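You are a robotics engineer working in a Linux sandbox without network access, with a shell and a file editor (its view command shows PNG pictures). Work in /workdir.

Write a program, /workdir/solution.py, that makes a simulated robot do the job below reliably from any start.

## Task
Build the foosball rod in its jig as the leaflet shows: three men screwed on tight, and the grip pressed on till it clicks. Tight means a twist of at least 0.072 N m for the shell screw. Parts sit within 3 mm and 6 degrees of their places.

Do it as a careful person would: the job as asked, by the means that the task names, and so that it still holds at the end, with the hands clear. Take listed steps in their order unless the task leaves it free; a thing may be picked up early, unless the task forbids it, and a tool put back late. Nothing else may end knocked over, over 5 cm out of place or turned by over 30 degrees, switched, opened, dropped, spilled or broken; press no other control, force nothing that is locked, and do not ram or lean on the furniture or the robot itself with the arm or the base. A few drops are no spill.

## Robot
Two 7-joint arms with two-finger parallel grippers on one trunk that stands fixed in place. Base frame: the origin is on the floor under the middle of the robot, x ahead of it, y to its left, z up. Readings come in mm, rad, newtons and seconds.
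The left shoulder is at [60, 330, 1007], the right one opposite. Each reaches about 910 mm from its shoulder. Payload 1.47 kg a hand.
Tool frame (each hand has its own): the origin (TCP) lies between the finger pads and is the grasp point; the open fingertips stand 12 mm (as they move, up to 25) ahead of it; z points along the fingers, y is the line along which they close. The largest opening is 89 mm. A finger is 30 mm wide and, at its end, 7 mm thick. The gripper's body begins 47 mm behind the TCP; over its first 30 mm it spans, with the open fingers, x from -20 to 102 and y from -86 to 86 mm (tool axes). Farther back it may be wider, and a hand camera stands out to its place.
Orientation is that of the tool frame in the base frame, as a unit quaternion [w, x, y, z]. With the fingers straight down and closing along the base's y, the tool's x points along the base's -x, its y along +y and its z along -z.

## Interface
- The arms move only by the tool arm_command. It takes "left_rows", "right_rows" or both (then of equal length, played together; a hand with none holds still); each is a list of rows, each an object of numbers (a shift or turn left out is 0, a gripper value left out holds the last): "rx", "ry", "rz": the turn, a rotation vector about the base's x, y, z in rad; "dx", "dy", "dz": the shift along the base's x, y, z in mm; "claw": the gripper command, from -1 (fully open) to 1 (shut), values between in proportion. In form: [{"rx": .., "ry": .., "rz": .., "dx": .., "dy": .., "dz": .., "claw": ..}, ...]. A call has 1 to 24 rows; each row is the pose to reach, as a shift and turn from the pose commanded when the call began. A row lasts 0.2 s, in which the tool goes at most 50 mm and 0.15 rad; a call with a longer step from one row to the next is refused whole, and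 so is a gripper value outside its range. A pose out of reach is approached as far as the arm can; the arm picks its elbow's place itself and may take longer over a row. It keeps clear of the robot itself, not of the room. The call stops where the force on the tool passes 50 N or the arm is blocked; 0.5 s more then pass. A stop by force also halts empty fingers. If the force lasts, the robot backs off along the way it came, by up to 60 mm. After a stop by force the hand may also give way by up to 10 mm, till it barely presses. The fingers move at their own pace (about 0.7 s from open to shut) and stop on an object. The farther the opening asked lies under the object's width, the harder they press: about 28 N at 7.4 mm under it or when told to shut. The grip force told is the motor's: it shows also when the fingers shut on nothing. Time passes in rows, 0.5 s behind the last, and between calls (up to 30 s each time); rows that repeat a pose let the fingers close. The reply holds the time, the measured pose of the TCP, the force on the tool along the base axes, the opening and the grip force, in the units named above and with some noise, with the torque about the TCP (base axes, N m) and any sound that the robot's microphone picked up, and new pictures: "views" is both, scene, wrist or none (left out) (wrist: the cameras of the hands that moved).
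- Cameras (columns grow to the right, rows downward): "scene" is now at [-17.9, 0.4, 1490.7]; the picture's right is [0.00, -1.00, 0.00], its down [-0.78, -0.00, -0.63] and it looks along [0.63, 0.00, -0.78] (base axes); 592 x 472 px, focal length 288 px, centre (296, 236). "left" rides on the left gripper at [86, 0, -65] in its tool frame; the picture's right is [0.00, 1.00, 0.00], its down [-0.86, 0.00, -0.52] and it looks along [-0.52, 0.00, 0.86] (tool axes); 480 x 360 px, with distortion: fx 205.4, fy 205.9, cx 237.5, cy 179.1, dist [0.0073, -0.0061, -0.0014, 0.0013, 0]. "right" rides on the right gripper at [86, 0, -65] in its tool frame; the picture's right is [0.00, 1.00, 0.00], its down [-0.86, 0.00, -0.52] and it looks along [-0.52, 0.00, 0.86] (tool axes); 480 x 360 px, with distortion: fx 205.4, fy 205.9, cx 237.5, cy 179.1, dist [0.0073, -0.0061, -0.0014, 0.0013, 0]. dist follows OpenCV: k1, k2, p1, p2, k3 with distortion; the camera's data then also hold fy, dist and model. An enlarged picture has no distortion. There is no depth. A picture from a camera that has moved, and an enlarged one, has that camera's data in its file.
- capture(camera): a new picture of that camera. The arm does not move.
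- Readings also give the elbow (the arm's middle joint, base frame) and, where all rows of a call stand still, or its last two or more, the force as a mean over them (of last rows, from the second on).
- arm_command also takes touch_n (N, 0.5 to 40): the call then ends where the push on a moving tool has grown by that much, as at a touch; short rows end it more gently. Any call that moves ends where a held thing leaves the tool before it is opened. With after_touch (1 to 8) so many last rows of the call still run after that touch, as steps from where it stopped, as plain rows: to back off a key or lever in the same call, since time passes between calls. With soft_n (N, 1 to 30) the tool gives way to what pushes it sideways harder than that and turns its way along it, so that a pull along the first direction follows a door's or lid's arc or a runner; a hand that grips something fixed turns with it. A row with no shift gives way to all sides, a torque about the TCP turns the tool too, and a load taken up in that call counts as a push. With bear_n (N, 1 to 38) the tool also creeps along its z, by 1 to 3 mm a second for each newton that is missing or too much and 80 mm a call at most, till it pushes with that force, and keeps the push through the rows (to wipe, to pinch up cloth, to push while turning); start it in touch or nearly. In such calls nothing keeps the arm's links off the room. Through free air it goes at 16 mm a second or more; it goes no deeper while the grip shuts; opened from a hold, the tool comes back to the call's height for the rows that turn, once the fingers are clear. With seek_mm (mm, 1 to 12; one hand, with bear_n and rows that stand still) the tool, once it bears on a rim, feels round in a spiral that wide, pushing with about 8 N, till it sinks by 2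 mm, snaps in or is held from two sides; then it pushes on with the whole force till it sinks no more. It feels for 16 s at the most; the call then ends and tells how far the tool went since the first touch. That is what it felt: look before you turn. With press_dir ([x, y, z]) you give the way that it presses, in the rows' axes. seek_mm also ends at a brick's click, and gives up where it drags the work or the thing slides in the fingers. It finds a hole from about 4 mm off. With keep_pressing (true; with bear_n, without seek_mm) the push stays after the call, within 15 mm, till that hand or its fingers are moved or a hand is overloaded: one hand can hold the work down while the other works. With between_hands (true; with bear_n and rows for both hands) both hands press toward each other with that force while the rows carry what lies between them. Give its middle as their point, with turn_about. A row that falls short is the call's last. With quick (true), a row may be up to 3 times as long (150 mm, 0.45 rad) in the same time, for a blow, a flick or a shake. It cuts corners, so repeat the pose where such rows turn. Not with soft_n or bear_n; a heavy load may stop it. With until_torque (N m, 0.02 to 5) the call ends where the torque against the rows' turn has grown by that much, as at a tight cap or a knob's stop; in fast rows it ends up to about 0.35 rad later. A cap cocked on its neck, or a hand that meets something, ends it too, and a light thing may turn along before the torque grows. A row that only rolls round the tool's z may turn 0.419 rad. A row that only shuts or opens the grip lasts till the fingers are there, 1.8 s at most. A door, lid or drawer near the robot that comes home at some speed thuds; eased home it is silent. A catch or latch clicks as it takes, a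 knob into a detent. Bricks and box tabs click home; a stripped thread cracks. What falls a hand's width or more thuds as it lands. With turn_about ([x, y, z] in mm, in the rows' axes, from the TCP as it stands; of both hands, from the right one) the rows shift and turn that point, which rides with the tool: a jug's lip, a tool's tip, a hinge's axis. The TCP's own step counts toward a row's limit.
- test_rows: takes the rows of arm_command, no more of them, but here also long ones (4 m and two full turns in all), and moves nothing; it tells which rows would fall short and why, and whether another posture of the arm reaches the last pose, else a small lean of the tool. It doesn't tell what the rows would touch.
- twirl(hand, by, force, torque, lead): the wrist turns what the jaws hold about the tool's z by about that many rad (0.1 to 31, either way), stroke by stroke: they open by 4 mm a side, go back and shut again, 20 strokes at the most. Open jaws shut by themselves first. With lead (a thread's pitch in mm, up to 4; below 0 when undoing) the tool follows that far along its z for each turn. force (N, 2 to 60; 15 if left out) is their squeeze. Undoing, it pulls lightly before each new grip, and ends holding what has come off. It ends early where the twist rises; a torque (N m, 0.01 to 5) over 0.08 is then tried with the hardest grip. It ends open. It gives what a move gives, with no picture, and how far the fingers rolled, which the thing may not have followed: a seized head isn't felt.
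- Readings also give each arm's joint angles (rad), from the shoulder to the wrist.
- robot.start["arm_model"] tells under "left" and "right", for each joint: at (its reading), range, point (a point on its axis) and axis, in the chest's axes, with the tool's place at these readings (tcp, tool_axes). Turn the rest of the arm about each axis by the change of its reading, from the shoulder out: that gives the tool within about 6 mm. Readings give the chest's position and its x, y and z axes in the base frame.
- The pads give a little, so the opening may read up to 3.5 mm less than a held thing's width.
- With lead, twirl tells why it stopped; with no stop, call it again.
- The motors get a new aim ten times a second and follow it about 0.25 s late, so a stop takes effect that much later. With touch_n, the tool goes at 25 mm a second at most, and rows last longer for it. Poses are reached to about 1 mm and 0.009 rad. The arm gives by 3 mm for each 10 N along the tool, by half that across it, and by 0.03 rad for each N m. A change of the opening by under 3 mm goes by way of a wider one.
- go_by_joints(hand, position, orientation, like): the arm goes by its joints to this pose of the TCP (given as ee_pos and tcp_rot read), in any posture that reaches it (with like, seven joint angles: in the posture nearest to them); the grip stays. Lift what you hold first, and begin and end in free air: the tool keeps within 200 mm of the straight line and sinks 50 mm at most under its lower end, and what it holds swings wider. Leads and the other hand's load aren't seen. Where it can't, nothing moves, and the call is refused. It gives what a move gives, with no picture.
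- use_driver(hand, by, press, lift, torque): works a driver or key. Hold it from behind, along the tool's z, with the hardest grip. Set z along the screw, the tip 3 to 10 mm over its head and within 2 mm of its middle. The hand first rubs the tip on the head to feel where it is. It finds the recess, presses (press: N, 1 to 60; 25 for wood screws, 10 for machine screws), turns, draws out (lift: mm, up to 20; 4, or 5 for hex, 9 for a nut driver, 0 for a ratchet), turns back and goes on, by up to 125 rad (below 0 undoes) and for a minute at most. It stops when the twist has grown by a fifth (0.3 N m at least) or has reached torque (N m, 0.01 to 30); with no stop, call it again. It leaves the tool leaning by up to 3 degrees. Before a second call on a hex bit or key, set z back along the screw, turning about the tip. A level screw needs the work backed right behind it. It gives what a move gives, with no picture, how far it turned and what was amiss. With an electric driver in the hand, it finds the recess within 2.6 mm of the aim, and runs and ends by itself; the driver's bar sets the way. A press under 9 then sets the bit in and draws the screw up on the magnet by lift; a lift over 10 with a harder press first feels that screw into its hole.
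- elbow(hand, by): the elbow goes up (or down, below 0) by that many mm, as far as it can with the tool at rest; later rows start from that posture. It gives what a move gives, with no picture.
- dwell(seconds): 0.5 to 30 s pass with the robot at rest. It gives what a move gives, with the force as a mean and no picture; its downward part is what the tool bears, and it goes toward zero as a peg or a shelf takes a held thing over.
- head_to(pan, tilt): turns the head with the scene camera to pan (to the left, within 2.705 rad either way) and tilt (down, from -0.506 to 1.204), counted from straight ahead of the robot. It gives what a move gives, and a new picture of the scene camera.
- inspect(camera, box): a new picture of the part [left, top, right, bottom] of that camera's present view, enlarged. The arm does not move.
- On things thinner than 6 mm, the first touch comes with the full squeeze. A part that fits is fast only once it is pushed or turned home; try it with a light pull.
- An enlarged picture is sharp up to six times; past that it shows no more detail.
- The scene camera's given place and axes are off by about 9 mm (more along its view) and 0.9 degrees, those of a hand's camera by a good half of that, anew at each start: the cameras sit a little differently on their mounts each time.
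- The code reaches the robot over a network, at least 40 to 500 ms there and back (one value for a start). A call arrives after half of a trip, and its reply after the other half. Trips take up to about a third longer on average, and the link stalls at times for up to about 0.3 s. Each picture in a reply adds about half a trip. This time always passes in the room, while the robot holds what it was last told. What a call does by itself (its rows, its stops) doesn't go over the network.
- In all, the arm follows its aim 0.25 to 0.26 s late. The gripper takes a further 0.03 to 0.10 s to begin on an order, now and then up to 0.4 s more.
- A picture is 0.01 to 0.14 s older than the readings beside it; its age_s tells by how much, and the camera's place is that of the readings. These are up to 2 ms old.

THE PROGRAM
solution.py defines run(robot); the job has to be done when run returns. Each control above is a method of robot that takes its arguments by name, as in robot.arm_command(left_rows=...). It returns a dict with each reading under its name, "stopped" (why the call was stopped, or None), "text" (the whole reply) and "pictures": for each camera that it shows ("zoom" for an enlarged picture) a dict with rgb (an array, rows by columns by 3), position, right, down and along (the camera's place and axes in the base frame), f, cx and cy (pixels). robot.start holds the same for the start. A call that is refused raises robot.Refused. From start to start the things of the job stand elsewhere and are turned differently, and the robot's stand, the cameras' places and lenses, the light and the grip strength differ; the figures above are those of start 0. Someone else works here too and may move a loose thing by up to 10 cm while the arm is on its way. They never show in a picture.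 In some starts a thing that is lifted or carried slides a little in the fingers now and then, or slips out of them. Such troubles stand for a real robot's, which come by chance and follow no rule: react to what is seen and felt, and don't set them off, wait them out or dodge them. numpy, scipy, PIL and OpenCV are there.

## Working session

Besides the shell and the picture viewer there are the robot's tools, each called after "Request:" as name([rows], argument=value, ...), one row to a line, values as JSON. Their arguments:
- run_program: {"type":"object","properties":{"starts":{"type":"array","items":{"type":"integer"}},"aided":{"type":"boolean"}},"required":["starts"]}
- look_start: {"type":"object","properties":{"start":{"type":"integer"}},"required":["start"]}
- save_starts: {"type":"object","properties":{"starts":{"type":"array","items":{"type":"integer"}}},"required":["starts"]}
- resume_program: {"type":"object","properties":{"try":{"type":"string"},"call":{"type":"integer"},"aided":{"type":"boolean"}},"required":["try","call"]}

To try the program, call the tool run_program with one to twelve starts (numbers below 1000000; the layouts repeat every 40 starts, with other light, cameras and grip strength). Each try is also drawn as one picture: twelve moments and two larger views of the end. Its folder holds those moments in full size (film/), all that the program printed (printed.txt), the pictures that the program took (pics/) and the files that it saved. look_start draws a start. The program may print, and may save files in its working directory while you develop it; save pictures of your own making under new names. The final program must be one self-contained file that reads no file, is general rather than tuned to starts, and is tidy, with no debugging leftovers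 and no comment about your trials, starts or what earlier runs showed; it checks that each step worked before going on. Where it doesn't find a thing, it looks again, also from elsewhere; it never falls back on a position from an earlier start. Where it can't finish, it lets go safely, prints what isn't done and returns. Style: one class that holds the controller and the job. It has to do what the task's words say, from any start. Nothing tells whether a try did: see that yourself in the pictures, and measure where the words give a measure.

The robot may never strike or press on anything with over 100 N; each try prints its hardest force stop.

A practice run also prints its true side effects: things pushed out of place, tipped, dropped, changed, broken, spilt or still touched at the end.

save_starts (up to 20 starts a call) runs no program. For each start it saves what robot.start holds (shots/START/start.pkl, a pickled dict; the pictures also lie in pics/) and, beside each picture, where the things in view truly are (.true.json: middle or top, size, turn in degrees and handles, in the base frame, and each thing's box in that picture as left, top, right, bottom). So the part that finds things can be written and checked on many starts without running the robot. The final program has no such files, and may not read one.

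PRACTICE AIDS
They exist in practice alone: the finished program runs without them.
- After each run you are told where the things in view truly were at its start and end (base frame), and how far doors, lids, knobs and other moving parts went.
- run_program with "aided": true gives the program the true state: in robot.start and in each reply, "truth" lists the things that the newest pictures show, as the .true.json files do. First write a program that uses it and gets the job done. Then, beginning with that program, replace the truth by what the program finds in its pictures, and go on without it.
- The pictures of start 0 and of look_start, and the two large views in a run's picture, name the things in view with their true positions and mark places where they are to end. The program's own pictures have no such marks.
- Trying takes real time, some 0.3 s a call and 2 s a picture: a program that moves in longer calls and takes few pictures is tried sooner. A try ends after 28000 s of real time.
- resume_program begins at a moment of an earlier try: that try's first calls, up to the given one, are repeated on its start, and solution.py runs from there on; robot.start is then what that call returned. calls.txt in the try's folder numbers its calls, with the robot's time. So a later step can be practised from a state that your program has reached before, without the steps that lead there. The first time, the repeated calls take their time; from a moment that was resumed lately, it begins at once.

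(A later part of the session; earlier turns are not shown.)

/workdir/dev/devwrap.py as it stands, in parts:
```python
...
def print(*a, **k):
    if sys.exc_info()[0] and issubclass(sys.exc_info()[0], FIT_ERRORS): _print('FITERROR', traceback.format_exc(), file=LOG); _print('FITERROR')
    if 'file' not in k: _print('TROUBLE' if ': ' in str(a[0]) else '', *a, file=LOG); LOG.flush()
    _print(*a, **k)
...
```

Request:
run_program(starts=[91,98,99,100,101,102,103,104,105,106,107,108])

```text
start 91: the program ran to its end; ended at 1749 s after 788 calls; force stops 0; side effects: none; picture: runs/048_start91/film.png
truly, at the start (base frame, mm): foosball man back shell middle [570.0, 345.0, 749.0], turned 36.0 degrees; foosball man front shell middle [711.0, -269.0, 746.0], turned -88.0 degrees; foosball man back shell middle [765.0, 360.0, 749.0], turned 178.0 degrees; foosball man front shell middle [697.0, -492.0, 746.0], turned 67.0 degrees; foosball man back shell middle [547.0, 508.0, 749.0], turned -162.0 degrees; foosball man front shell middle [500.0, -341.0, 746.0], turned -3.0 degrees; spare foosball rod middle [814.0, 20.0, 760.0], turned 180.0 degrees; shell screw middle [492.0, -56.0, 753.0], turned 10.0 degrees; shell screw middle [491.0, -95.0, 753.0], turned -135.0 degrees; rod grip middle [642.0, -360.0, 756.0], turned -51.0 degrees; cross screwdriver middle [538.0, -62.0, 755.0], turned 85.0 degrees
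truly, at the end (base frame, mm): foosball man back shell middle [675.0, 20.0, 767.0], turned -91.0 degrees; foosball man front shell middle [675.0, -171.0, 777.0], turned -90.0 degrees; foosball man back shell middle [675.0, -170.0, 767.0], turned -90.0 degrees; foosball man front shell middle [675.0, 211.0, 777.0], turned -91.0 degrees; foosball man back shell middle [675.0, 210.0, 767.0], turned -90.0 degrees; foosball man front shell middle [675.0, 20.0, 777.0], turned -91.0 degrees; spare foosball rod middle [693.0, 20.0, 771.0], turned 180.0 degrees; shell screw middle [674.0, 20.0, 775.0], turned 4.0 degrees; shell screw middle [674.0, 210.0, 775.0], turned -140.0 degrees; rod grip middle [692.0, -425.0, 771.0], turned 179.0 degrees
The rod is built.

start 98: the program ran to its end; ended at 2105 s after 934 calls; force stops 0; side effects: none; picture: runs/048_start98/film.png
truly, at the start (base frame, mm): foosball man back shell middle [539.0, 262.0, 749.0], turned 124.0 degrees; foosball man front shell middle [583.0, -274.0, 746.0], turned -87.0 degrees; foosball man back shell middle [570.0, 426.0, 749.0], turned -70.0 degrees; foosball man front shell middle [559.0, -371.0, 746.0], turned -175.0 degrees; foosball man back shell middle [617.0, 544.0, 749.0], turned 168.0 degrees; foosball man front shell middle [694.0, -431.0, 746.0], turned -106.0 degrees; spare foosball rod middle [814.0, 20.0, 760.0], turned -180.0 degrees; shell screw middle [576.0, 13.0, 753.0], turned -142.0 degrees; shell screw middle [497.0, 74.0, 753.0], turned 65.0 degrees; rod grip middle [729.0, -308.0, 756.0], turned -3.0 degrees; cross screwdriver middle [526.0, -130.0, 755.0], turned 86.0 degrees
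truly, at the end (base frame, mm): foosball man back shell middle [675.0, -170.0, 767.0], turned -90.0 degrees; foosball man front shell middle [675.0, 210.0, 777.0], turned -90.0 degrees; foosball man back shell middle [675.0, 210.0, 767.0], turned -91.0 degrees; foosball man front shell middle [675.0, 20.0, 777.0], turned -90.0 degrees; foosball man back shell middle [675.0, 20.0, 767.0], turned -90.0 degrees; foosball man front shell middle [675.0, -170.0, 777.0], turned -90.0 degrees; spare foosball rod middle [692.0, 20.0, 771.0], turned 180.0 degrees; shell screw middle [568.0, 423.0, 743.0], turned 1.0 degrees; shell screw middle [674.0, 210.0, 775.0], turned 159.0 degrees; shell screw middle [674.0, 20.0, 775.0], turned 28.0 degrees; rod grip middle [614.0, -521.0, 756.0], turned 160.0 degrees
the right back shell: the back shell is not where it was
starting the right screw: the screw has shifted in the fingers
starting the right screw: the screw slipped out of the left hand
starting the right screw: the screw could not be gripped where it lay
starting the right screw: the screw could not be gripped where it lay
starting the right screw: the screw is not where it was
starting the right screw: the screw has shifted in the fingers
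starting the right screw: the screw has shifted in the fingers
starting the right screw: the screw has shifted in the fingers
starting the right screw: the screw has shifted in the fingers
starting the right screw: the screw has shifted in the fingers
Not done: starting the right screw; tightening the right screw; putting the screwdriver back; the grip

start 99: the program ran to its end; ended at 1608 s after 675 calls; force stops 0; side effects: none; picture: runs/048_start99/film.png
truly, at the start (base frame, mm): foosball man back shell middle [587.0, 332.0, 749.0], turned -109.0 degrees; foosball man front shell middle [615.0, -266.0, 746.0], turned -71.0 degrees; foosball man back shell middle [762.0, 382.0, 749.0], turned -177.0 degrees; foosball man front shell middle [574.0, -357.0, 746.0], turned -74.0 degrees; foosball man back shell middle [570.0, 472.0, 749.0], turned 36.0 degrees; foosball man front shell middle [565.0, -462.0, 746.0], turned 98.0 degrees; spare foosball rod middle [814.0, 20.0, 760.0], turned 180.0 degrees; shell screw middle [750.0, 471.0, 753.0], turned -86.0 degrees; shell screw middle [520.0, 274.0, 753.0], turned -21.0 degrees; shell screw middle [584.0, 110.0, 753.0], turned -128.0 degrees; rod grip middle [735.0, -384.0, 756.0], turned -37.0 degrees; cross screwdriver middle [517.0, -87.0, 755.0], turned 89.0 degrees
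truly, at the end (base frame, mm): foosball man back shell middle [675.0, 210.0, 767.0], turned -91.0 degrees; foosball man front shell middle [675.0, 20.0, 777.0], turned -91.0 degrees; foosball man back shell middle [675.0, -171.0, 767.0], turned -90.0 degrees; foosball man front shell middle [675.0, -171.0, 777.0], turned -90.0 degrees; foosball man back shell middle [675.0, 20.0, 767.0], turned -90.0 degrees; foosball man front shell middle [675.0, 210.0, 777.0], turned -91.0 degrees; spare foosball rod middle [693.0, 20.0, 771.0], turned 180.0 degrees; shell screw middle [674.0, 210.0, 775.0], turned -150.0 degrees; shell screw middle [674.0, 20.0, 775.0], turned -97.0 degrees; shell screw middle [673.0, -171.0, 775.0], turned -161.0 degrees; rod grip middle [692.0, -425.0, 771.0], turned 175.0 degrees
The rod is built.

start 100: the program ran to its end; ended at 1583 s after 678 calls; force stops 0; side effects: none; picture: runs/048_start100/film.png
truly, at the start (base frame, mm): foosball man back shell middle [470.0, 253.0, 749.0], turned 109.0 degrees; foosball man front shell middle [514.0, -342.0, 746.0], turned -83.0 degrees; foosball man back shell middle [481.0, 332.0, 749.0], turned -92.0 degrees; foosball man front shell middle [516.0, -405.0, 746.0], turned -85.0 degrees; foosball man back shell middle [504.0, 462.0, 749.0], turned 139.0 degrees; foosball man front shell middle [533.0, -526.0, 746.0], turned -115.0 degrees; spare foosball rod middle [714.0, -30.0, 760.0], turned 180.0 degrees; shell screw middle [437.0, 373.0, 753.0], turned -123.0 degrees; shell screw middle [391.0, -203.0, 753.0], turned 55.0 degrees; shell screw middle [760.0, 221.0, 753.0], turned -5.0 degrees; rod grip middle [653.0, -404.0, 756.0], turned -15.0 degrees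; cross screwdriver middle [441.0, -97.0, 755.0], turned 87.0 degrees
truly, at the end (base frame, mm): foosball man back shell middle [576.0, -221.0, 767.0], turned -90.0 degrees; foosball man front shell middle [576.0, -29.0, 777.0], turned -91.0 degrees; foosball man back shell middle [575.0, 160.0, 767.0], turned -90.0 degrees; foosball man front shell middle [576.0, 160.0, 777.0], turned -91.0 degrees; foosball man back shell middle [576.0, -30.0, 767.0], turned -90.0 degrees; foosball man front shell middle [576.0, -220.0, 777.0], turned -91.0 degrees; spare foosball rod middle [593.0, -30.0, 771.0], turned -180.0 degrees; shell screw middle [574.0, 160.0, 775.0], turned 129.0 degrees; shell screw middle [574.0, -221.0, 775.0], turned -103.0 degrees; rod grip middle [594.0, -475.0, 771.0], turned 178.0 degrees
tightening the left screw: the screwdriver slipped out of the left hand
The rod is built.

start 101: the program ran to its end; ended at 1728 s after 782 calls; force stops 0; side effects: none; picture: runs/048_start101/film.png
truly, at the start (base frame, mm): foosball man back shell middle [491.0, 119.0, 749.0], turned -137.0 degrees; foosball man front shell middle [550.0, -436.0, 746.0], turned -97.0 degrees; foosball man back shell middle [536.0, 258.0, 749.0], turned -81.0 degrees; foosball man front shell middle [619.0, -529.0, 746.0], turned 117.0 degrees; foosball man back shell middle [549.0, 420.0, 749.0], turned 132.0 degrees; foosball man front shell middle [632.0, -652.0, 746.0], turned 16.0 degrees; spare foosball rod middle [764.0, -130.0, 760.0], turned -180.0 degrees; shell screw middle [457.0, -168.0, 753.0], turned 68.0 degrees; shell screw middle [458.0, -260.0, 753.0], turned 17.0 degrees; shell screw middle [453.0, 0.0, 753.0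], turned -75.0 degrees; rod grip middle [816.0, -374.0, 756.0], turned -27.0 degrees; cross screwdriver middle [511.0, -217.0, 755.0], turned 89.0 degrees
truly, at the end (base frame, mm): foosball man back shell middle [625.0, -130.0, 767.0], turned -90.0 degrees; foosball man front shell middle [625.0, -319.0, 777.0], turned -90.0 degrees; foosball man back shell middle [625.0, 60.0, 767.0], turned -90.0 degrees; foosball man front shell middle [625.0, -130.0, 777.0], turned -91.0 degrees; foosball man back shell middle [626.0, -320.0, 767.0], turned -90.0 degrees; foosball man front shell middle [625.0, 61.0, 777.0], turned -90.0 degrees; spare foosball rod middle [643.0, -130.0, 771.0], turned -180.0 degrees; shell screw middle [624.0, -130.0, 775.0], turned -125.0 degrees; shell screw middle [624.0, -320.0, 775.0], turned 147.0 degrees; shell screw middle [624.0, 60.0, 775.0], turned -120.0 degrees; rod grip middle [644.0, -575.0, 771.0], turned -180.0 degrees
the left back shell: the back shell slipped out of the left hand
tightening the left screw: the screwdriver slipped out of the right hand
The rod is built.

start 102: the program ran to its end; ended at 1500 s after 676 calls; force stops 0; side effects: none; picture: runs/048_start102/film.png
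truly, at the start (base frame, mm): foosball man back shell middle [414.0, 166.0, 749.0], turned -57.0 degrees; foosball man front shell middle [593.0, -496.0, 746.0], turned 19.0 degrees; foosball man back shell middle [430.0, 272.0, 749.0], turned 97.0 degrees; foosball man front shell middle [417.0, -469.0, 746.0], turned -161.0 degrees; foosball man back shell middle [527.0, 389.0, 749.0], turned -104.0 degrees; foosball man front shell middle [461.0, -627.0, 746.0], turned 24.0 degrees; spare foosball rod middle [664.0, -130.0, 760.0], turned -180.0 degrees; shell screw middle [362.0, 69.0, 753.0], turned 165.0 degrees; shell screw middle [618.0, -183.0, 753.0], turned -88.0 degrees; shell screw middle [373.0, -39.0, 753.0], turned 45.0 degrees; rod grip middle [517.0, -469.0, 756.0], turned -15.0 degrees; cross screwdriver middle [396.0, -213.0, 755.0], turned 97.0 degrees
truly, at the end (base frame, mm): foosball man back shell middle [525.0, 60.0, 767.0], turned -90.0 degrees; foosball man front shell middle [525.0, 60.0, 777.0], turned -91.0 degrees; foosball man back shell middle [525.0, -130.0, 767.0], turned -90.0 degrees; foosball man front shell middle [526.0, -320.0, 777.0], turned -90.0 degrees; foosball man back shell middle [526.0, -320.0, 767.0], turned -90.0 degrees; foosball man front shell middle [525.0, -131.0, 777.0], turned -90.0 degrees; spare foosball rod middle [543.0, -130.0, 771.0], turned -180.0 degrees; shell screw middle [524.0, -130.0, 775.0], turned 96.0 degrees; shell screw middle [524.0, -320.0, 775.0], turned -107.0 degrees; shell screw middle [524.0, 60.0, 775.0], turned 18.0 degrees; rod grip middle [544.0, -575.0, 771.0], turned 3.0 degrees
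the left back shell: the back shell is not where it was
The rod is built.

start 103: the program ran to its end; ended at 1666 s after 871 calls; force stops 0; side effects: none; picture: runs/048_start103/film.png
truly, at the start (base frame, mm): foosball man back shell middle [489.0, 419.0, 749.0], turned 116.0 degrees; foosball man front shell middle [512.0, -388.0, 746.0], turned -93.0 degrees; foosball man back shell middle [509.0, 278.0, 749.0], turned -83.0 degrees; foosball man front shell middle [559.0, -456.0, 746.0], turned -77.0 degrees; foosball man back shell middle [582.0, 389.0, 749.0], turned 178.0 degrees; foosball man front shell middle [558.0, -568.0, 746.0], turned 16.0 degrees; spare foosball rod middle [764.0, -80.0, 760.0], turned -180.0 degrees; shell screw middle [578.0, 218.0, 753.0], turned 29.0 degrees; shell screw middle [703.0, 232.0, 753.0], turned -124.0 degrees; shell screw middle [511.0, 129.0, 753.0], turned 104.0 degrees; rod grip middle [689.0, -477.0, 756.0], turned -3.0 degrees; cross screwdriver middle [480.0, -221.0, 755.0], turned 91.0 degrees
truly, at the end (base frame, mm): foosball man back shell middle [625.0, -80.0, 767.0], turned -90.0 degrees; foosball man front shell middle [625.0, -269.0, 777.0], turned -90.0 degrees; foosball man back shell middle [625.0, 110.0, 767.0], turned -91.0 degrees; foosball man front shell middle [625.0, -80.0, 777.0], turned -90.0 degrees; foosball man back shell middle [625.0, -270.0, 767.0], turned -90.0 degrees; foosball man front shell middle [625.0, 111.0, 777.0], turned -91.0 degrees; spare foosball rod middle [643.0, -80.0, 771.0], turned 180.0 degrees; shell screw middle [624.0, 110.0, 775.0], turned -27.0 degrees; shell screw middle [700.0, 215.0, 753.0], turned -32.0 degrees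; shell screw middle [624.0, -80.0, 775.0], turned 42.0 degrees; rod grip middle [503.0, -590.0, 756.0], turned -21.0 degrees
the rod: the grip is not where it was
starting the right screw: the screw has shifted in the fingers
starting the right screw: the screw has shifted in the fingers
starting the right screw: the screw has shifted in the fingers
starting the right screw: the screw has shifted in the fingers
starting the right screw: the screw has shifted in the fingers
starting the right screw: the screw has shifted in the fingers
starting the right screw: the screw has shifted in the fingers
starting the right screw: the screw has shifted in the fingers
starting the right screw: the screw has shifted in the fingers
starting the right screw: the screw has shifted in the fingers
Not done: starting the right screw; tightening the right screw; putting the screwdriver back; the grip

start 104: the program ran to its end; ended at 1610 s after 737 calls; force stops 0; side effects: none; picture: runs/048_start104/film.png
truly, at the start (base frame, mm): foosball man back shell middle [466.0, 249.0, 749.0], turned 4.0 degrees; foosball man front shell middle [523.0, -317.0, 746.0], turned -92.0 degrees; foosball man back shell middle [524.0, 291.0, 749.0], turned 6.0 degrees; foosball man front shell middle [513.0, -402.0, 746.0], turned -116.0 degrees; foosball man back shell middle [566.0, 498.0, 749.0], turned -174.0 degrees; foosball man front shell middle [602.0, -580.0, 746.0], turned -134.0 degrees; spare foosball rod middle [764.0, -30.0, 760.0], turned 180.0 degrees; shell screw middle [518.0, 197.0, 753.0], turned 15.0 degrees; shell screw middle [494.0, 443.0, 753.0], turned 162.0 degrees; shell screw middle [711.0, 267.0, 753.0], turned -162.0 degrees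; rod grip middle [702.0, -416.0, 756.0], turned -1.0 degrees; cross screwdriver middle [490.0, -119.0, 755.0], turned 98.0 degrees
truly, at the end (base frame, mm): foosball man back shell middle [625.0, -220.0, 767.0], turned -90.0 degrees; foosball man front shell middle [625.0, -220.0, 777.0], turned -90.0 degrees; foosball man back shell middle [625.0, 160.0, 767.0], turned -90.0 degrees; foosball man front shell middle [626.0, -31.0, 777.0], turned -90.0 degrees; foosball man back shell middle [626.0, -31.0, 767.0], turned -90.0 degrees; foosball man front shell middle [626.0, 159.0, 777.0], turned -89.0 degrees; spare foosball rod middle [643.0, -30.0, 771.0], turned 180.0 degrees; shell screw middle [624.0, 160.0, 775.0], turned -64.0 degrees; shell screw middle [624.0, -31.0, 775.0], turned 51.0 degrees; shell screw middle [624.0, -220.0, 775.0], turned 156.0 degrees; rod grip middle [642.0, -475.0, 771.0], turned 3.0 degrees
The rod is built.

start 105: the program ran to its end; ended at 1394 s after 664 calls; force stops 0; side effects: none; picture: runs/048_start105/film.png
truly, at the start (base frame, mm): foosball man back shell middle [460.0, 331.0, 749.0], turned -29.0 degrees; foosball man front shell middle [520.0, -236.0, 746.0], turned -102.0 degrees; foosball man back shell middle [475.0, 426.0, 749.0], turned -89.0 degrees; foosball man front shell middle [543.0, -480.0, 746.0], turned -100.0 degrees; foosball man back shell middle [478.0, 555.0, 749.0], turned 138.0 degrees; foosball man front shell middle [479.0, -389.0, 746.0], turned -81.0 degrees; spare foosball rod middle [714.0, 70.0, 760.0], turned 180.0 degrees; shell screw middle [436.0, 98.0, 753.0], turned -90.0 degrees; shell screw middle [486.0, 467.0, 753.0], turned 99.0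 degrees; shell screw middle [677.0, 43.0, 753.0], turned 156.0 degrees; rod grip middle [583.0, -338.0, 756.0], turned -13.0 degrees; cross screwdriver middle [446.0, -31.0, 755.0], turned 88.0 degrees
truly, at the end (base frame, mm): foosball man back shell middle [576.0, 260.0, 767.0], turned -90.0 degrees; foosball man front shell middle [576.0, 260.0, 777.0], turned -90.0 degrees; foosball man back shell middle [575.0, 70.0, 767.0], turned -90.0 degrees; foosball man front shell middle [575.0, -120.0, 777.0], turned -90.0 degrees; foosball man back shell middle [575.0, -120.0, 767.0], turned -90.0 degrees; foosball man front shell middle [575.0, 70.0, 777.0], turned -91.0 degrees; spare foosball rod middle [593.0, 70.0, 771.0], turned 180.0 degrees; shell screw middle [574.0, 70.0, 775.0], turned -135.0 degrees; shell screw middle [574.0, 260.0, 775.0], turned 20.0 degrees; shell screw middle [574.0, -120.0, 775.0], turned 96.0 degrees; rod grip middle [592.0, -375.0, 771.0], turned 1.0 degrees
The rod is built.

start 106: the program ran to its end; ended at 1655 s after 700 calls; force stops 0; side effects: none; picture: runs/048_start106/film.png
truly, at the start (base frame, mm): foosball man back shell middle [416.0, 150.0, 749.0], turned -63.0 degrees; foosball man front shell middle [405.0, -438.0, 746.0], turned -92.0 degrees; foosball man back shell middle [431.0, 232.0, 749.0], turned -92.0 degrees; foosball man front shell middle [537.0, -504.0, 746.0], turned 1.0 degrees; foosball man back shell middle [460.0, 343.0, 749.0], turned 38.0 degrees; foosball man front shell middle [500.0, -664.0, 746.0], turned -79.0 degrees; spare foosball rod middle [664.0, -130.0, 760.0], turned 180.0 degrees; shell screw middle [368.0, 85.0, 753.0], turned 30.0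 degrees; shell screw middle [376.0, -13.0, 753.0], turned 175.0 degrees; shell screw middle [717.0, -125.0, 753.0], turned 20.0 degrees; rod grip middle [608.0, -533.0, 756.0], turned -17.0 degrees; cross screwdriver middle [390.0, -204.0, 755.0], turned 99.0 degrees
truly, at the end (base frame, mm): foosball man back shell middle [526.0, -130.0, 767.0], turned -90.0 degrees; foosball man front shell middle [525.0, -321.0, 777.0], turned -90.0 degrees; foosball man back shell middle [525.0, 60.0, 767.0], turned -90.0 degrees; foosball man front shell middle [525.0, -131.0, 777.0], turned -90.0 degrees; foosball man back shell middle [526.0, -321.0, 767.0], turned -90.0 degrees; foosball man front shell middle [525.0, 61.0, 777.0], turned -90.0 degrees; spare foosball rod middle [543.0, -130.0, 771.0], turned -180.0 degrees; shell screw middle [524.0, -130.0, 775.0], turned 6.0 degrees; shell screw middle [524.0, -321.0, 775.0], turned -125.0 degrees; shell screw middle [524.0, 60.0, 775.0], turned -68.0 degrees; rod grip middle [543.0, -575.0, 771.0], turned 5.0 degrees
the right back shell: the fingers landed on something at the back shell
The rod is built.

start 107: the program ran to its end; ended at 1693 s after 825 calls; force stops 0; side effects: none; picture: runs/048_start107/film.png
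truly, at the start (base frame, mm): foosball man back shell middle [572.0, 211.0, 749.0], turned -88.0 degrees; foosball man front shell middle [711.0, -407.0, 746.0], turned -74.0 degrees; foosball man back shell middle [587.0, 269.0, 749.0], turned -86.0 degrees; foosball man front shell middle [564.0, -436.0, 746.0], turned -51.0 degrees; foosball man back shell middle [629.0, 395.0, 749.0], turned 177.0 degrees; foosball man front shell middle [722.0, -585.0, 746.0], turned -1.0 degrees; spare foosball rod middle [814.0, -80.0, 760.0], turned 180.0 degrees; shell screw middle [496.0, 148.0, 753.0], turned 106.0 degrees; shell screw middle [512.0, 62.0, 753.0], turned -93.0 degrees; shell screw middle [563.0, 99.0, 753.0], turned 80.0 degrees; rod grip middle [885.0, -336.0, 756.0], turned -14.0 degrees; cross screwdriver middle [534.0, -208.0, 755.0], turned 81.0 degrees
truly, at the end (base frame, mm): foosball man back shell middle [675.0, -80.0, 767.0], turned -90.0 degrees; foosball man front shell middle [676.0, -269.0, 777.0], turned -90.0 degrees; foosball man back shell middle [675.0, 110.0, 767.0], turned -90.0 degrees; foosball man front shell middle [675.0, -80.0, 777.0], turned -90.0 degrees; foosball man back shell middle [676.0, -270.0, 767.0], turned -90.0 degrees; foosball man front shell middle [675.0, 110.0, 777.0], turned -91.0 degrees; spare foosball rod middle [693.0, -80.0, 771.0], turned -180.0 degrees; shell screw middle [674.0, -80.0, 775.0], turned 47.0 degrees; shell screw middle [674.0, 110.0, 775.0], turned 5.0 degrees; shell screw middle [674.0, -270.0, 775.0], turned -14.0 degrees; rod grip middle [694.0, -525.0, 771.0], turned -180.0 degrees
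the rod: the front shell slipped out of the right hand
the grip: the grip could not be gripped where it lay
the grip: the grip slipped out of the right hand
The rod is built.

start 108: the program ran to its end; ended at 1366 s after 649 calls; force stops 0; side effects: none; picture: runs/048_start108/film.png
truly, at the start (base frame, mm): foosball man back shell middle [419.0, 528.0, 749.0], turned 67.0 degrees; foosball man front shell middle [504.0, -329.0, 746.0], turned -165.0 degrees; foosball man back shell middle [407.0, 353.0, 749.0], turned -94.0 degrees; foosball man front shell middle [477.0, -490.0, 746.0], turned 93.0 degrees; foosball man back shell middle [433.0, 430.0, 749.0], turned -79.0 degrees; foosball man front shell middle [392.0, -346.0, 746.0], turned 155.0 degrees; spare foosball rod middle [664.0, 20.0, 760.0], turned 180.0 degrees; shell screw middle [405.0, 244.0, 753.0], turned 84.0 degrees; shell screw middle [420.0, 22.0, 753.0], turned 122.0 degrees; shell screw middle [623.0, 346.0, 753.0], turned -157.0 degrees; rod grip middle [616.0, -370.0, 756.0], turned -19.0 degrees; cross screwdriver middle [362.0, -91.0, 755.0], turned 89.0 degrees
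truly, at the end (base frame, mm): foosball man back shell middle [525.0, -170.0, 767.0], turned -90.0 degrees; foosball man front shell middle [525.0, 21.0, 777.0], turned -90.0 degrees; foosball man back shell middle [525.0, 20.0, 767.0], turned -90.0 degrees; foosball man front shell middle [526.0, 210.0, 777.0], turned -90.0 degrees; foosball man back shell middle [526.0, 210.0, 767.0], turned -90.0 degrees; foosball man front shell middle [525.0, -170.0, 777.0], turned -90.0 degrees; spare foosball rod middle [543.0, 20.0, 771.0], turned 180.0 degrees; shell screw middle [524.0, -170.0, 775.0], turned 163.0 degrees; shell screw middle [524.0, 210.0, 775.0], turned 119.0 degrees; rod grip middle [542.0, -425.0, 771.0], turned 1.0 degrees
The rod is built.
```

```bash
cd /workdir; for s in 98 103; do echo == $s; grep -n "TROUBLE\|FIT shank\|PICK screw\|CHECKPOINT.*screw" runs/048_start$s/log.txt | cut -c1-170 | head -60; done
```

```text
== 98
130:TROUBLE the right back shell: the back shell is not where it was
384:CHECKPOINT 323 == starting the middle screw (real 457 s)
385:PICK screw left 0.1 at [-195.   54.   -1.] to [-19.   0.  17.]
401:FIT shank 0.95 moved [-0.01 -0.12  0.05] [0 0 6] in jig [-18.3  -0.3  33.1]
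470:CHECKPOINT 396 == tightening the middle screw (real 767 s)
539:CHECKPOINT 449 == starting the left screw (real 887 s)
540:PICK screw left 0.1 at [-116.   -7.   -1.] to [-19. 190.  17.]
557:FIT shank 0.93 moved [-0.02  0.35  0.03] [  0  -1 -13] in jig [-19.9 189.7  32.7]
609:CHECKPOINT 508 == tightening the left screw (real 1065 s)
715:CHECKPOINT 586 == starting the right screw (real 1234 s)
716:PICK screw left 1.8 at [183. 222.  -1.] to [ -19. -190.   17.]
733:FIT shank 0.00 moved [-0.01  0.56 -0.6 ] [0 1 2] in jig [ -20.1 -189.7   33.5]
734:TROUBLE starting the right screw: the screw has shifted in the fingers
737:TROUBLE starting the right screw: the screw slipped out of the left hand
774:TROUBLE starting the right screw: the screw could not be gripped where it lay
811:TROUBLE starting the right screw: the screw could not be gripped where it lay
839:PICK screw left 9.3 at [ 79. 155. -14.] to [-125.  240.  -16.]
860:PICK screw left 4.3 at [-125.  257.  -15.] to [ -19. -190.   17.]
865:TROUBLE starting the right screw: the screw is not where it was
895:PICK screw left 6.8 at [-127.  257.  -14.] to [ -19. -190.   17.]
913:FIT shank 0.55 moved [-0.19  0.12 -0.01] [0 1 0] in jig [ -19.3 -190.4   32.6]
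914:TROUBLE starting the right screw: the screw has shifted in the fingers
950:PICK screw left 4.3 at [-125.  287.  -14.] to [ -19. -190.   17.]
967:FIT shank 0.58 moved [-0.29  0.03  0.16] [ 0 -2  1] in jig [ -18.6 -189.6   32.9]
968:TROUBLE starting the right screw: the screw has shifted in the fingers
1004:PICK screw left 4.3 at [-125.  316.  -14.] to [ -19. -190.   17.]
1020:FIT shank 0.58 moved [ 0.34  0.19 -0.39] [0 4 5] in jig [ -18.9 -191.3   31.8]
1021:TROUBLE starting the right screw: the screw has shifted in the fingers
1057:PICK screw left 4.3 at [-124.  348.  -14.] to [ -19. -190.   17.]
1074:FIT shank 0.58 moved [-0.29 -0.13  0.16] [ 0 -1  7] in jig [ -19.2 -190.6   32.8]
1075:TROUBLE starting the right screw: the screw has shifted in the fingers
1111:PICK screw left 4.3 at [-124.  377.  -14.] to [ -19. -190.   17.]
1128:FIT shank 0.55 moved [ 0.21 -0.59 -0.26] [ 0  2 10] in jig [ -18.5 -190.9   32.5]
1129:TROUBLE starting the right screw: the screw has shifted in the fingers
1139:TROUBLE Not done: starting the right screw; tightening the right screw; putting the screwdriver back; the grip
== 103
199:TROUBLE the rod: the grip is not where it was
359:CHECKPOINT 300 == starting the middle screw (real 371 s)
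360:PICK screw right 0.3 at [-132.  209.   -1.] to [-19.  -0.  17.]
376:FIT shank 0.95 moved [ 0.08 -0.04  0.2 ] [ 0 -1  6] in jig [-19.5   2.2  33.4]
434:CHECKPOINT 363 == tightening the middle screw (real 620 s)
503:CHECKPOINT 417 == starting the left screw (real 689 s)
504:PICK screw left 0.0 at [-64. 298.  -1.] to [-19. 190.  17.]
523:FIT shank 1.00 moved [0.11 0.93 0.49] [ 0 -1 -3] in jig [-17.3 191.2  34. ]
569:CHECKPOINT 472 == tightening the left screw (real 904 s)
659:CHECKPOINT 545 == starting the right screw (real 1018 s)
660:PICK screw left 2.1 at [ 61. 313.  -1.] to [ -19. -190.   17.]
676:FIT shank 0.00 moved [0. 0. 0.] [0 0 0] in jig [ -18.9 -191.2   32.7]
677:TROUBLE starting the right screw: the screw has shifted in the fingers
699:PICK screw left 2.2 at [ 55. 300.  -1.] to [ -19. -190.   17.]
716:FIT shank 0.00 moved [0. 0. 0.] [0 0 0] in jig [ -18.6 -190.    33.5]
717:TROUBLE starting the right screw: the screw has shifted in the fingers
739:PICK screw left 2.2 at [ 55. 300.  -1.] to [ -19. -190.   17.]
757:FIT shank 0.00 moved [0. 0. 0.] [0 0 0] in jig [ -20.2 -191.2   33.5]
758:TROUBLE starting the right screw: the screw has shifted in the fingers
780:PICK screw left 2.2 at [ 55. 299.  -1.] to [ -19. -190.   17.]
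799:FIT shank 0.00 moved [0. 0. 0.] [0 0 0] in jig [ -18.5 -190.8   32.5]
800:TROUBLE starting the right screw: the screw has shifted in the fingers
822:PICK screw left 2.2 at [ 55. 299.  -1.] to [ -19. -190.   17.]
839:FIT shank 0.00 moved [0. 0. 0.] [0 0 0] in jig [ -19.  -191.1   32.7]
840:TROUBLE starting the right screw: the screw has shifted in the fingers
862:PICK screw left 2.3 at [ 54. 301.  -1.] to [ -19. -190.   17.]
879:FIT shank 0.00 moved [0. 0. 0.] [0 0 0] in jig [ -16.9 -187.9   32.7]
880:TROUBLE starting the right screw: the screw has shifted in the fingers
901:PICK screw left 2.2 at [ 54. 300.  -1.] to [ -19. -190.   17.]
920:FIT shank 0.00 moved [0. 0. 0.] [0 0 0] in jig [ -19.4 -189.9   33.5]
921:TROUBLE starting the right screw: the screw has shifted in the fingers
943:PICK screw left 2.2 at [ 54. 298.  -1.] to [ -19. -190.   17.]
961:FIT shank 0.00 moved [0. 0. 0.] [0 0 0] in jig [ -18.6 -189.3   33.1]
962:TROUBLE starting the right screw: the screw has shifted in the fingers
984:PICK screw left 2.2 at [ 54. 298.  -1.] to [ -19. -190.   17.]
1001:FIT shank 0.00 moved [0. 0. 0.] [0 0 0] in jig [ -18.9 -189.9   34.1]
1002:TROUBLE starting the right screw: the screw has shifted in the fingers
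1024:PICK screw left 2.1 at [ 56. 298.  -1.] to [ -19. -190.   17.]
1043:FIT shank 0.00 moved [0. 0. 0.] [0 0 0] in jig [ -20.1 -189.8   31.7]
1044:TROUBLE starting the right screw: the screw has shifted in the fingers
1054:TROUBLE Not done: starting the right screw; tightening the right screw; putting the screwdriver back; the grip
```

```bash
cd /workdir; cat dev/mont.py; sed -n 660,698p runs/048_start103/log.txt | cut -c1-210; sed -n 725,738p runs/048_start98/log.txt | cut -c1-210; ls runs/048_start103/fit_05*.jpg runs/048_start103/fit_03*.jpg | tr '\n' ' '; grep -n -B1 "FIT shank" runs/048_start98/log.txt runs/048_start103/log.txt | grep inspect | cut -c1-60
```

```text
import sys,numpy as np
from PIL import Image, ImageDraw
def mont(files,cols=2,scale=1.0,out='/workdir/dev/m.png',label=True):
    ims=[Image.open(f).convert('RGB') for f in files]
    w=max(i.width for i in ims); h=max(i.height for i in ims)
    w=int(w*scale);h=int(h*scale)
    rows=(len(ims)+cols-1)//cols
    M=Image.new('RGB',(w*cols,h*rows))
    for k,(i,f) in enumerate(zip(ims,files)):
        i=i.resize((int(i.width*scale),int(i.height*scale)),Image.LANCZOS)
        if label: ImageDraw.Draw(i).text((3,3),'/'.join(f.split('/')[-3:]).replace('/pics',''),fill=(255,255,0))
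        M.paste(i,((k%cols)*w,(k//cols)*h))
    M.save(out)
if __name__=='__main__':
    mont(sys.argv[3:],int(sys.argv[1]),float(sys.argv[2]))
PICK screw left 2.1 at [ 61. 313.  -1.] to [ -19. -190.   17.]
   #546 t1142   lx3 [502.9, -170.4, 877.8] F[-0.3, -0.7, -0.6] T[0.0, -0.01, 0.02] w41.2 g0.1  
   #547 t1147 go_by_joints {'hand': 'left', 'position': [699.0821785277335, 242.20243542377818, 880.3732761590642], 'orientation': [0.14776010333066977, 0.8273456687450109, -0.47766824456280293, 0.2559280063003
   #548 t1149   lx4 [698.3, 242.7, 829.2] F[-0.2, -0.1, -0.6] T[-0.02, 0.0, 0.02] w22.3 g0.0  
   #549 t0 inspect {'camera': 'left', 'box': [204.0, 183.0, 284.0, 243.0]}   
FIT standing screw 1.00 moved [ 0.01 -0.89  1.15] [0 0 0] in jig [ 60.  311.8 -18. ]
   #550 t1150   lx2 [698.0, 241.7, 798.0] F[0.2, 0.2, 0.0] T[0.01, 0.02, 0.0] w22.3 g0.0  
   #551 t1151  {'touch_n': 4} lx4 [698.1, 241.2, 781.5] F[-0.1, 0.6, -0.1] T[0.02, -0.01, 0.0] w22.3 g0.1  
   #552 t1152   lx2 [698.0, 241.0, 780.7] F[-0.5, -0.4, -0.1] T[0.01, -0.01, 0.01] w22.3 g0.2  
   #553 t1154   lx2 [698.3, 241.5, 779.6] F[0.5, 0.9, -1.3] T[-0.01, -0.01, -0.02] w22.3 g0.1  
   #554 t1155   lx1 [698.3, 241.5, 779.6] F[0.3, 0.0, -0.6] T[0.01, 0.04, 0.01] w8.9 g26.1  
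   #555 t1156   lx3 [697.9, 241.3, 804.0] F[0.9, 0.0, 0.5] T[0.01, 0.0, 0.01] w8.9 g25.9  
   #556 t1157   lx2 [698.2, 240.9, 841.1] F[-0.6, -0.4, -0.5] T[-0.01, -0.01, -0.04] w8.9 g26.3  
   #557 t1161   lx14 [617.9, -259.5, 843.7] F[1.1, 0.1, -0.3] T[0.01, -0.05, 0.01] w8.9 g26.4 q[0.75, 1.03, 0.07, 1.06, 0.19, 0.48, -0.42]  
   #558 t1162   lx2 [619.5, -261.5, 830.2] F[0.2, 0.3, -0.1] T[0.04, -0.01, -0.01] w8.9 g25.7  
   #559 t0 inspect {'camera': 'left', 'box': [207.0, 191.0, 287.0, 251.0]}   
FIT shank 0.00 moved [0. 0. 0.] [0 0 0] in jig [ -18.9 -191.2   32.7]
TROUBLE starting the right screw: the screw has shifted in the fingers
   #560 t1163   lx1 [619.4, -261.1, 842.0] F[-0.3, -0.7, 0.5] T[0.0, -0.03, 0.02] w8.9 g26.1  
   #561 t1168   lx22 [690.6, 170.0, 840.4] F[0.6, -0.4, 0.6] T[0.03, -0.01, -0.04] w8.9 g26.3 q[0.82, 1.07, -0.8, 1.07, 0.2, 1.32, 1.61]  
   #562 t1170   lx3 [696.1, 209.3, 840.8] F[-0.5, -0.2, 0.8] T[0.01, -0.01, 0.01] w8.9 g26.2  
   #563 t1171   lx5 [696.8, 209.9, 792.5] F[0.3, -0.6, -0.7] T[0.0, 0.0, -0.02] w8.9 g26.1  
   #564 t1173  {'touch_n': 2.5} lx7 [697.9, 209.5, 779.2] F[0.0, -0.4, 0.3] T[0.02, 0.01, -0.01] w8.9 g25.5 q[0.79, 1.21, -0.82, 1.07, 0.2, 1.25, 1.82] STOP:stopped in row 7 (left hand): touch; the commanded po
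   #565 t1174   lx1 [697.7, 210.4, 779.1] F[-0.6, 0.2, -0.8] T[0.03, 0.0, 0.04] w16.7 g0.1  
   #566 t1176   lx5 [697.9, 210.6, 824.0] F[0.3, -0.7, -0.4] T[-0.03, -0.02, -0.02] w16.7 g0.0  
   #567 t1177   lx2 [688.6, 212.1, 878.0] F[-0.4, 0.4, 0.1] T[0.02, 0.04, 0.01] w16.7 g0.0  
   #568 t1180 go_by_joints {'hand': 'left', 'position': [300.0, 560.0, 1060.0], 'orientation': [0.0, 0.7071067811865475, 0.7071067811865475, 0.0], 'like': [-0.7641247773733871, 0.19263909813241434, 0.0, 2.21455
   #569 t0 inspect {'camera': 'scene', 'box': [134.0, 177.0, 271.0, 287.0]}   
   #570 t0 inspect {'camera': 'scene', 'box': [255.0, 177.0, 392.0, 287.0]}   
   #571 t0 inspect {'camera': 'scene', 'box': [375.0, 177.0, 512.0, 287.0]}   
SURVEY [('driver', -140, -112, 1.0), ('grip', -140, -510, 0.79), ('screw', 55, 300, 1.0)] 7529
   #572 t1185 go_by_joints {'hand': 'right', 'position': [624.6210939047866, -269.79239643574505, 869.5428352634739], 'orientation': [0.0, 0.998589671335179, 0.05309113205328362, 0.0], 'like': [0.10623220958043
   #573 t1187   rx3 [624.2, -268.8, 842.8] F[-0.1, 0.3, -0.7] T[-0.01, 0.01, -0.02] w29.4 g0.0  
   #574 t0 inspect {'camera': 'right', 'box': [143.0, 84.0, 341.0, 232.0]}   
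FIT front 0.94 moved [-0.36  0.38 -0.01] [0 0 1] in jig [  -0.4 -189.6   13.1]
   #575 t1189   rx4 [624.6, -269.1, 832.1] F[0.0, -0.4, 0.2] T[0.0, -0.01, 0.01] w0.1 g21.2  
   #576 t1192  {'touch_n': 3} rx13 [624.5, -269.1, 808.6] F[0.4, 0.0, -0.5] T[0.02, -0.03, 0.0] w0.1 g21.5 q[0.18, 0.52, -0.09, 1.82, 0.06, 0.81, -0.04]  
   #577 t1194   rx3 [624.2, -269.1, 838.8] F[-0.9, -1.1, -0.6] T[-0.04, 0.02, -0.02] w0.1 g21.3  
HEIGHT -7.92
   #594 t1441   lx2 [864.3, 242.1, 780.7] F[-0.1, 0.1, -0.1] T[0.0, 0.02, 0.0] w23.2 g0.1  
   #595 t1442   lx2 [865.0, 241.9, 779.7] F[0.7, 0.3, -0.1] T[0.0, 0.02, -0.01] w23.2 g0.0  
   #596 t1443   lx1 [865.1, 242.0, 780.1] F[-0.5, 0.2, 0.4] T[0.03, 0.01, -0.01] w8.6 g26.2  
   #597 t1445   lx3 [864.9, 242.3, 804.3] F[-0.4, -0.1, -0.1] T[0.0, 0.0, 0.03] w8.6 g26.2  
   #598 t1447   lx3 [865.3, 241.4, 868.9] F[-0.2, -0.1, -0.5] T[0.02, -0.02, 0.0] w8.6 g25.9  
   #599 t1450   lx13 [667.3, -164.4, 870.1] F[-1.2, -1.2, -0.5] T[-0.01, -0.02, 0.02] w8.6 g25.4 q[0.4, 0.91, 0.42, 1.27, -0.78, 0.5, 0.65]  
   #600 t1452   lx4 [663.5, -165.1, 831.6] F[0.3, -0.3, -0.2] T[-0.03, 0.0, 0.0] w8.6 g26.0  
   #601 t0 inspect {'camera': 'left', 'box': [196.0, 206.0, 276.0, 266.0]}   
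FIT shank 0.00 moved [-0.01  0.56 -0.6 ] [0 1 2] in jig [ -20.1 -189.7   33.5]
TROUBLE starting the right screw: the screw has shifted in the fingers
   #602 t1454   lx2 [663.4, -164.4, 870.0] F[-0.5, 0.2, -0.3] T[0.0, 0.04, -0.01] w8.6 g25.7  
   #603 t1458   lx13 [864.3, 238.6, 869.2] F[-0.3, 0.1, -0.3] T[0.0, 0.03, -0.01] w0.0 g20.5 q[-0.09, 1.01, 0.35, 1.08, -0.62, 0.54, 0.46] STOP:stopped in row 13 (left hand): the held thing left the tool; the c
TROUBLE starting the right screw: the screw slipped out of the left hand
   #604 t1459   lx2 [864.2, 237.3, 902.0] F[-0.2, -0.1, -0.3] T[-0.01, -0.02, -0.03] w0.0 g20.6  
runs/048_start103/fit_0304.jpg runs/048_start103/fit_0314.jpg runs/048_start103/fit_0315.jpg runs/048_start103/fit_0321.jpg runs/048_start103/fit_0326.jpg runs/048_start103/fit_0367.jpg runs/048_start103/fit_0379.jpg runs/048_start103/fit_0380.jpg runs/048_start103/fit_0382.jpg runs/048_start103/fit_0508.jpg runs/048_start103/fit_0509.jpg runs/048_start103/fit_0511.jpg runs/048_start103/fit_0537.jpg runs/048_start103/fit_0549.jpg runs/048_start103/fit_0559.jpg runs/048_start103/fit_0574.jpg runs/048_start103/fit_0582.jpg runs/048_start103/fit_0592.jpg runs/048_start98/log.txt-400-   #337 t0 inspect {'camera': '
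runs/048_start98/log.txt-556-   #464 t0 inspect {'camera': '
runs/048_start98/log.txt-732-   #601 t0 inspect {'camera': '
runs/048_start98/log.txt-912-   #747 t0 inspect {'camera': '
runs/048_start98/log.txt-966-   #792 t0 inspect {'camera': '
runs/048_start98/log.txt-1019-   #836 t0 inspect {'camera': 
runs/048_start98/log.txt-1073-   #881 t0 inspect {'camera': 
runs/048_start98/log.txt-1127-   #926 t0 inspect {'camera': 
runs/048_start103/log.txt-375-   #314 t0 inspect {'camera': 
runs/048_start103/log.txt-522-   #434 t0 inspect {'camera': 
runs/048_start103/log.txt-675-   #559 t0 inspect {'camera': 
runs/048_start103/log.txt-715-   #592 t0 inspect {'camera': 
runs/048_start103/log.txt-756-   #626 t0 inspect {'camera': 
runs/048_start103/log.txt-798-   #661 t0 inspect {'camera': 
runs/048_start103/log.txt-838-   #694 t0 inspect {'camera': 
runs/048_start103/log.txt-878-   #727 t0 inspect {'camera': 
runs/048_start103/log.txt-919-   #761 t0 inspect {'camera': 
runs/048_start103/log.txt-960-   #795 t0 inspect {'camera': 
runs/048_start103/log.txt-1000-   #828 t0 inspect {'camera':
runs/048_start103/log.txt-1042-   #863 t0 inspect {'camera':
```

```bash
cd /workdir; python3 dev/mont.py 3 0.8 runs/048_start103/fit_0314.jpg runs/048_start103/fit_0559.jpg runs/048_start103/fit_0592.jpg runs/048_start98/fit_0601.jpg runs/048_start98/fit_0747.jpg runs/048_start98/fit_0836.jpg
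```

```text
(no output)
```

View /workdir/dev/m.png

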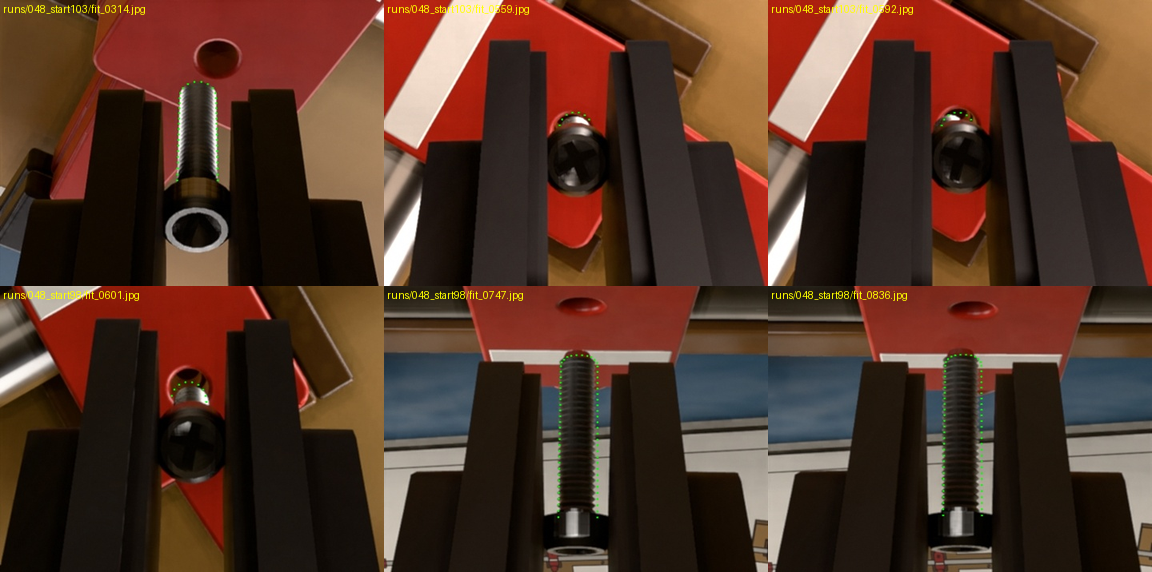

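```bash
cd /workdir; python3 - <<'E'
import glob,re,collections,numpy as np
S=collections.defaultdict(list)
for f in sorted(glob.glob('runs/0[34]*/log.txt')):
    if int(f[5:8])<36: continue
    L=open(f).read().split('\n'); step=''
    for i,l in enumerate(L):
        if l.startswith('CHECKPOINT'): step=re.sub(r'(left|right|middle) ','',l.split('==')[1].split('(')[0].strip())
        m=re.match(r'FIT (.*?) (\d\.\d\d) moved',l)
        if m: S[(step,m[1])].append((float(m[2]),f[5:-8],L[i-1].split()[0],L[i+1].startswith('TROUBLE')))
for k,v in sorted(S.items()):
    a=np.array([x[0] for x in v]); 
    print(k,len(a),'p1,5,25,50',np.percentile(a,[1,5,25,50]).round(2),'trouble',sum(x[3] for x in v),'low ok',[(x[0],x[1][1:3]+'/'+x[1][9:],x[2]) for x in sorted(v) if not x[3]][:4])
E
```

```text
Traceback (most recent call last):
  File "<stdin>", line 7, in <module>
IndexError: list index out of range
```

```bash
cd /workdir; cat > dev/shares.py <<'E'
import glob,re,collections,numpy as np,sys
S=collections.defaultdict(list)
for f in sorted(glob.glob('/workdir/runs/0*/log.txt')):
    n=f.split('/')[-2]
    if int(n[:3])<int(sys.argv[1]): continue
    L=open(f).read().split('\n')+['']; step=''
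    for i,l in enumerate(L):
        if l.startswith('CHECKPOINT') and '==' in l: step=re.sub(r'(left|right|middle) ','',l.split('==')[1].split('(')[0].strip())
        m=re.match(r'FIT (.*?) (\d\.\d\d) moved',l)
        if m: S[(step,m[1])].append((float(m[2]),n,L[i-1].split()[0],L[i+1].startswith('TROUBLE')))
for k,v in sorted(S.items()):
    a=np.array([x[0] for x in v]); 
    if len(a)>8: print(k,len(a),np.percentile(a,[1,5,25,50]).round(2),'tr',sum(x[3] for x in v),'low ok',' '.join(f"{x[0]}:{x[1][1:3]}/{x[1][9:]}{x[2]}" for x in [x for x in sorted(v) if not x[3]][:4]))
E
python3 dev/shares.py 36
```

```text
('', 'back') 86 [0.78 0.94 0.96 0.98] tr 1 low ok 0.92:38/48#112 0.94:38/40#121 0.94:38/40#67 0.94:38/42#80
('', 'driver') 10 [0.48 0.48 0.59 0.86] tr 3 low ok 0.81:38/45#341 0.83:38/44#327 0.88:38/47#372 0.89:38/42#351
('', 'front') 46 [0.94 0.94 0.99 1.  ] tr 0 low ok 0.94:38/43#190 0.94:38/46#231 0.94:38/47#213 0.94:38/52#175
('', 'grip') 13 [0.   0.   0.77 0.84] tr 2 low ok 0.73:38/47#393 0.77:38/46#394 0.79:38/42#230 0.83:38/43#368
('', 'screw') 29 [0.81 0.83 0.85 0.88] tr 0 low ok 0.8:38/45#310 0.83:38/40#181 0.83:38/43#228 0.83:38/44#206
('inserting the screw', 'front') 51 [0.42 0.72 0.78 0.86] tr 1 low ok 0.69:40/46#482 0.72:40/46#851 0.73:40/47#715 0.74:40/48#747
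('inserting the screw', 'screw') 42 [0.37 0.42 0.63 0.88] tr 3 low ok 0.36:40/50#578 0.42:39/41#624 0.42:40/45#618 0.42:40/45#779
('inserting the screw', 'shank') 28 [0.12 0.55 0.79 0.91] tr 2 low ok 0.73:40/45#1018 0.73:40/47#714 0.74:39/43#551 0.77:39/44#747
('inserting the screw', 'standing screw') 21 [0.72 0.82 0.86 0.88] tr 0 low ok 0.7:40/45#540 0.82:40/45#301 0.83:40/50#453 0.85:40/45#706
('starting the screw', 'front') 396 [0.76 0.78 0.83 0.87] tr 0 low ok 0.74:42/54#315 0.75:43/60#506 0.75:43/68#514 0.76:42/54#310
('starting the screw', 'screw') 16 [0.33 0.63 0.93 0.94] tr 1 low ok 0.75:42/54#650 0.79:41/57#735 0.92:48/98#827 0.93:42/56#793
('starting the screw', 'shank') 140 [0.   0.   0.91 0.95] tr 18 low ok 0.62:43/59#341 0.66:41/57#808 0.7:43/59#328 0.76:43/67#349
('starting the screw', 'standing screw') 135 [0.67 0.75 0.86 0.91] tr 1 low ok 0.67:43/66#641 0.67:48/106#544 0.69:43/69#506 0.69:48/102#427
('the back shell', 'back') 808 [0.59 0.92 0.95 0.97] tr 8 low ok 0.59:37/25#144 0.61:37/25#155 0.63:37/25#184 0.68:37/22#79
('the front shell', 'front') 600 [0.27 0.92 0.95 0.98] tr 10 low ok 0.36:37/22#378 0.84:39/43#302 0.86:37/24#232 0.87:39/44#414
('the grip', 'grip') 207 [0.66 0.75 0.87 0.93] tr 1 low ok 0.56:43/59#804 0.66:40/46#924 0.69:44/67#828 0.7:40/47#796
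('the rod', 'back') 48 [0.42 0.92 0.95 0.97] tr 1 low ok 0.9:46/85#282 0.92:46/80#477 0.93:46/80#505 0.93:46/80#561
('the rod', 'bumper') 152 [0.65 0.69 0.78 0.84] tr 0 low ok 0.63:48/103#203 0.64:40/50#349 0.65:47/91#202 0.67:39/41#347
('the rod', 'front') 37 [0.97 0.98 0.99 1.  ] tr 0 low ok 0.96:48/107#231 0.98:41/57#190 0.98:42/57#182 0.99:37/29#158
('the rod', 'grip') 51 [0.   0.07 0.74 0.88] tr 5 low ok 0.57:47/93#155 0.64:37/22#244 0.64:40/50#330 0.65:48/103#184
('tightening the screw', 'blade') 153 [0.65 0.88 0.93 0.96] tr 0 low ok 0.33:42/54#1017 0.6:48/100#581 0.7:43/66#606 0.77:48/100#471
('tightening the screw', 'driver') 351 [0.54 0.64 0.79 0.84] tr 2 low ok 0.48:43/59#613 0.53:41/57#604 0.54:47/91#715 0.56:47/91#447
('tightening the screw', 'front') 269 [0.64 0.7  0.76 0.83] tr 0 low ok 0.58:47/91#502 0.58:47/91#533 0.63:48/101#704 0.64:42/56#479
```

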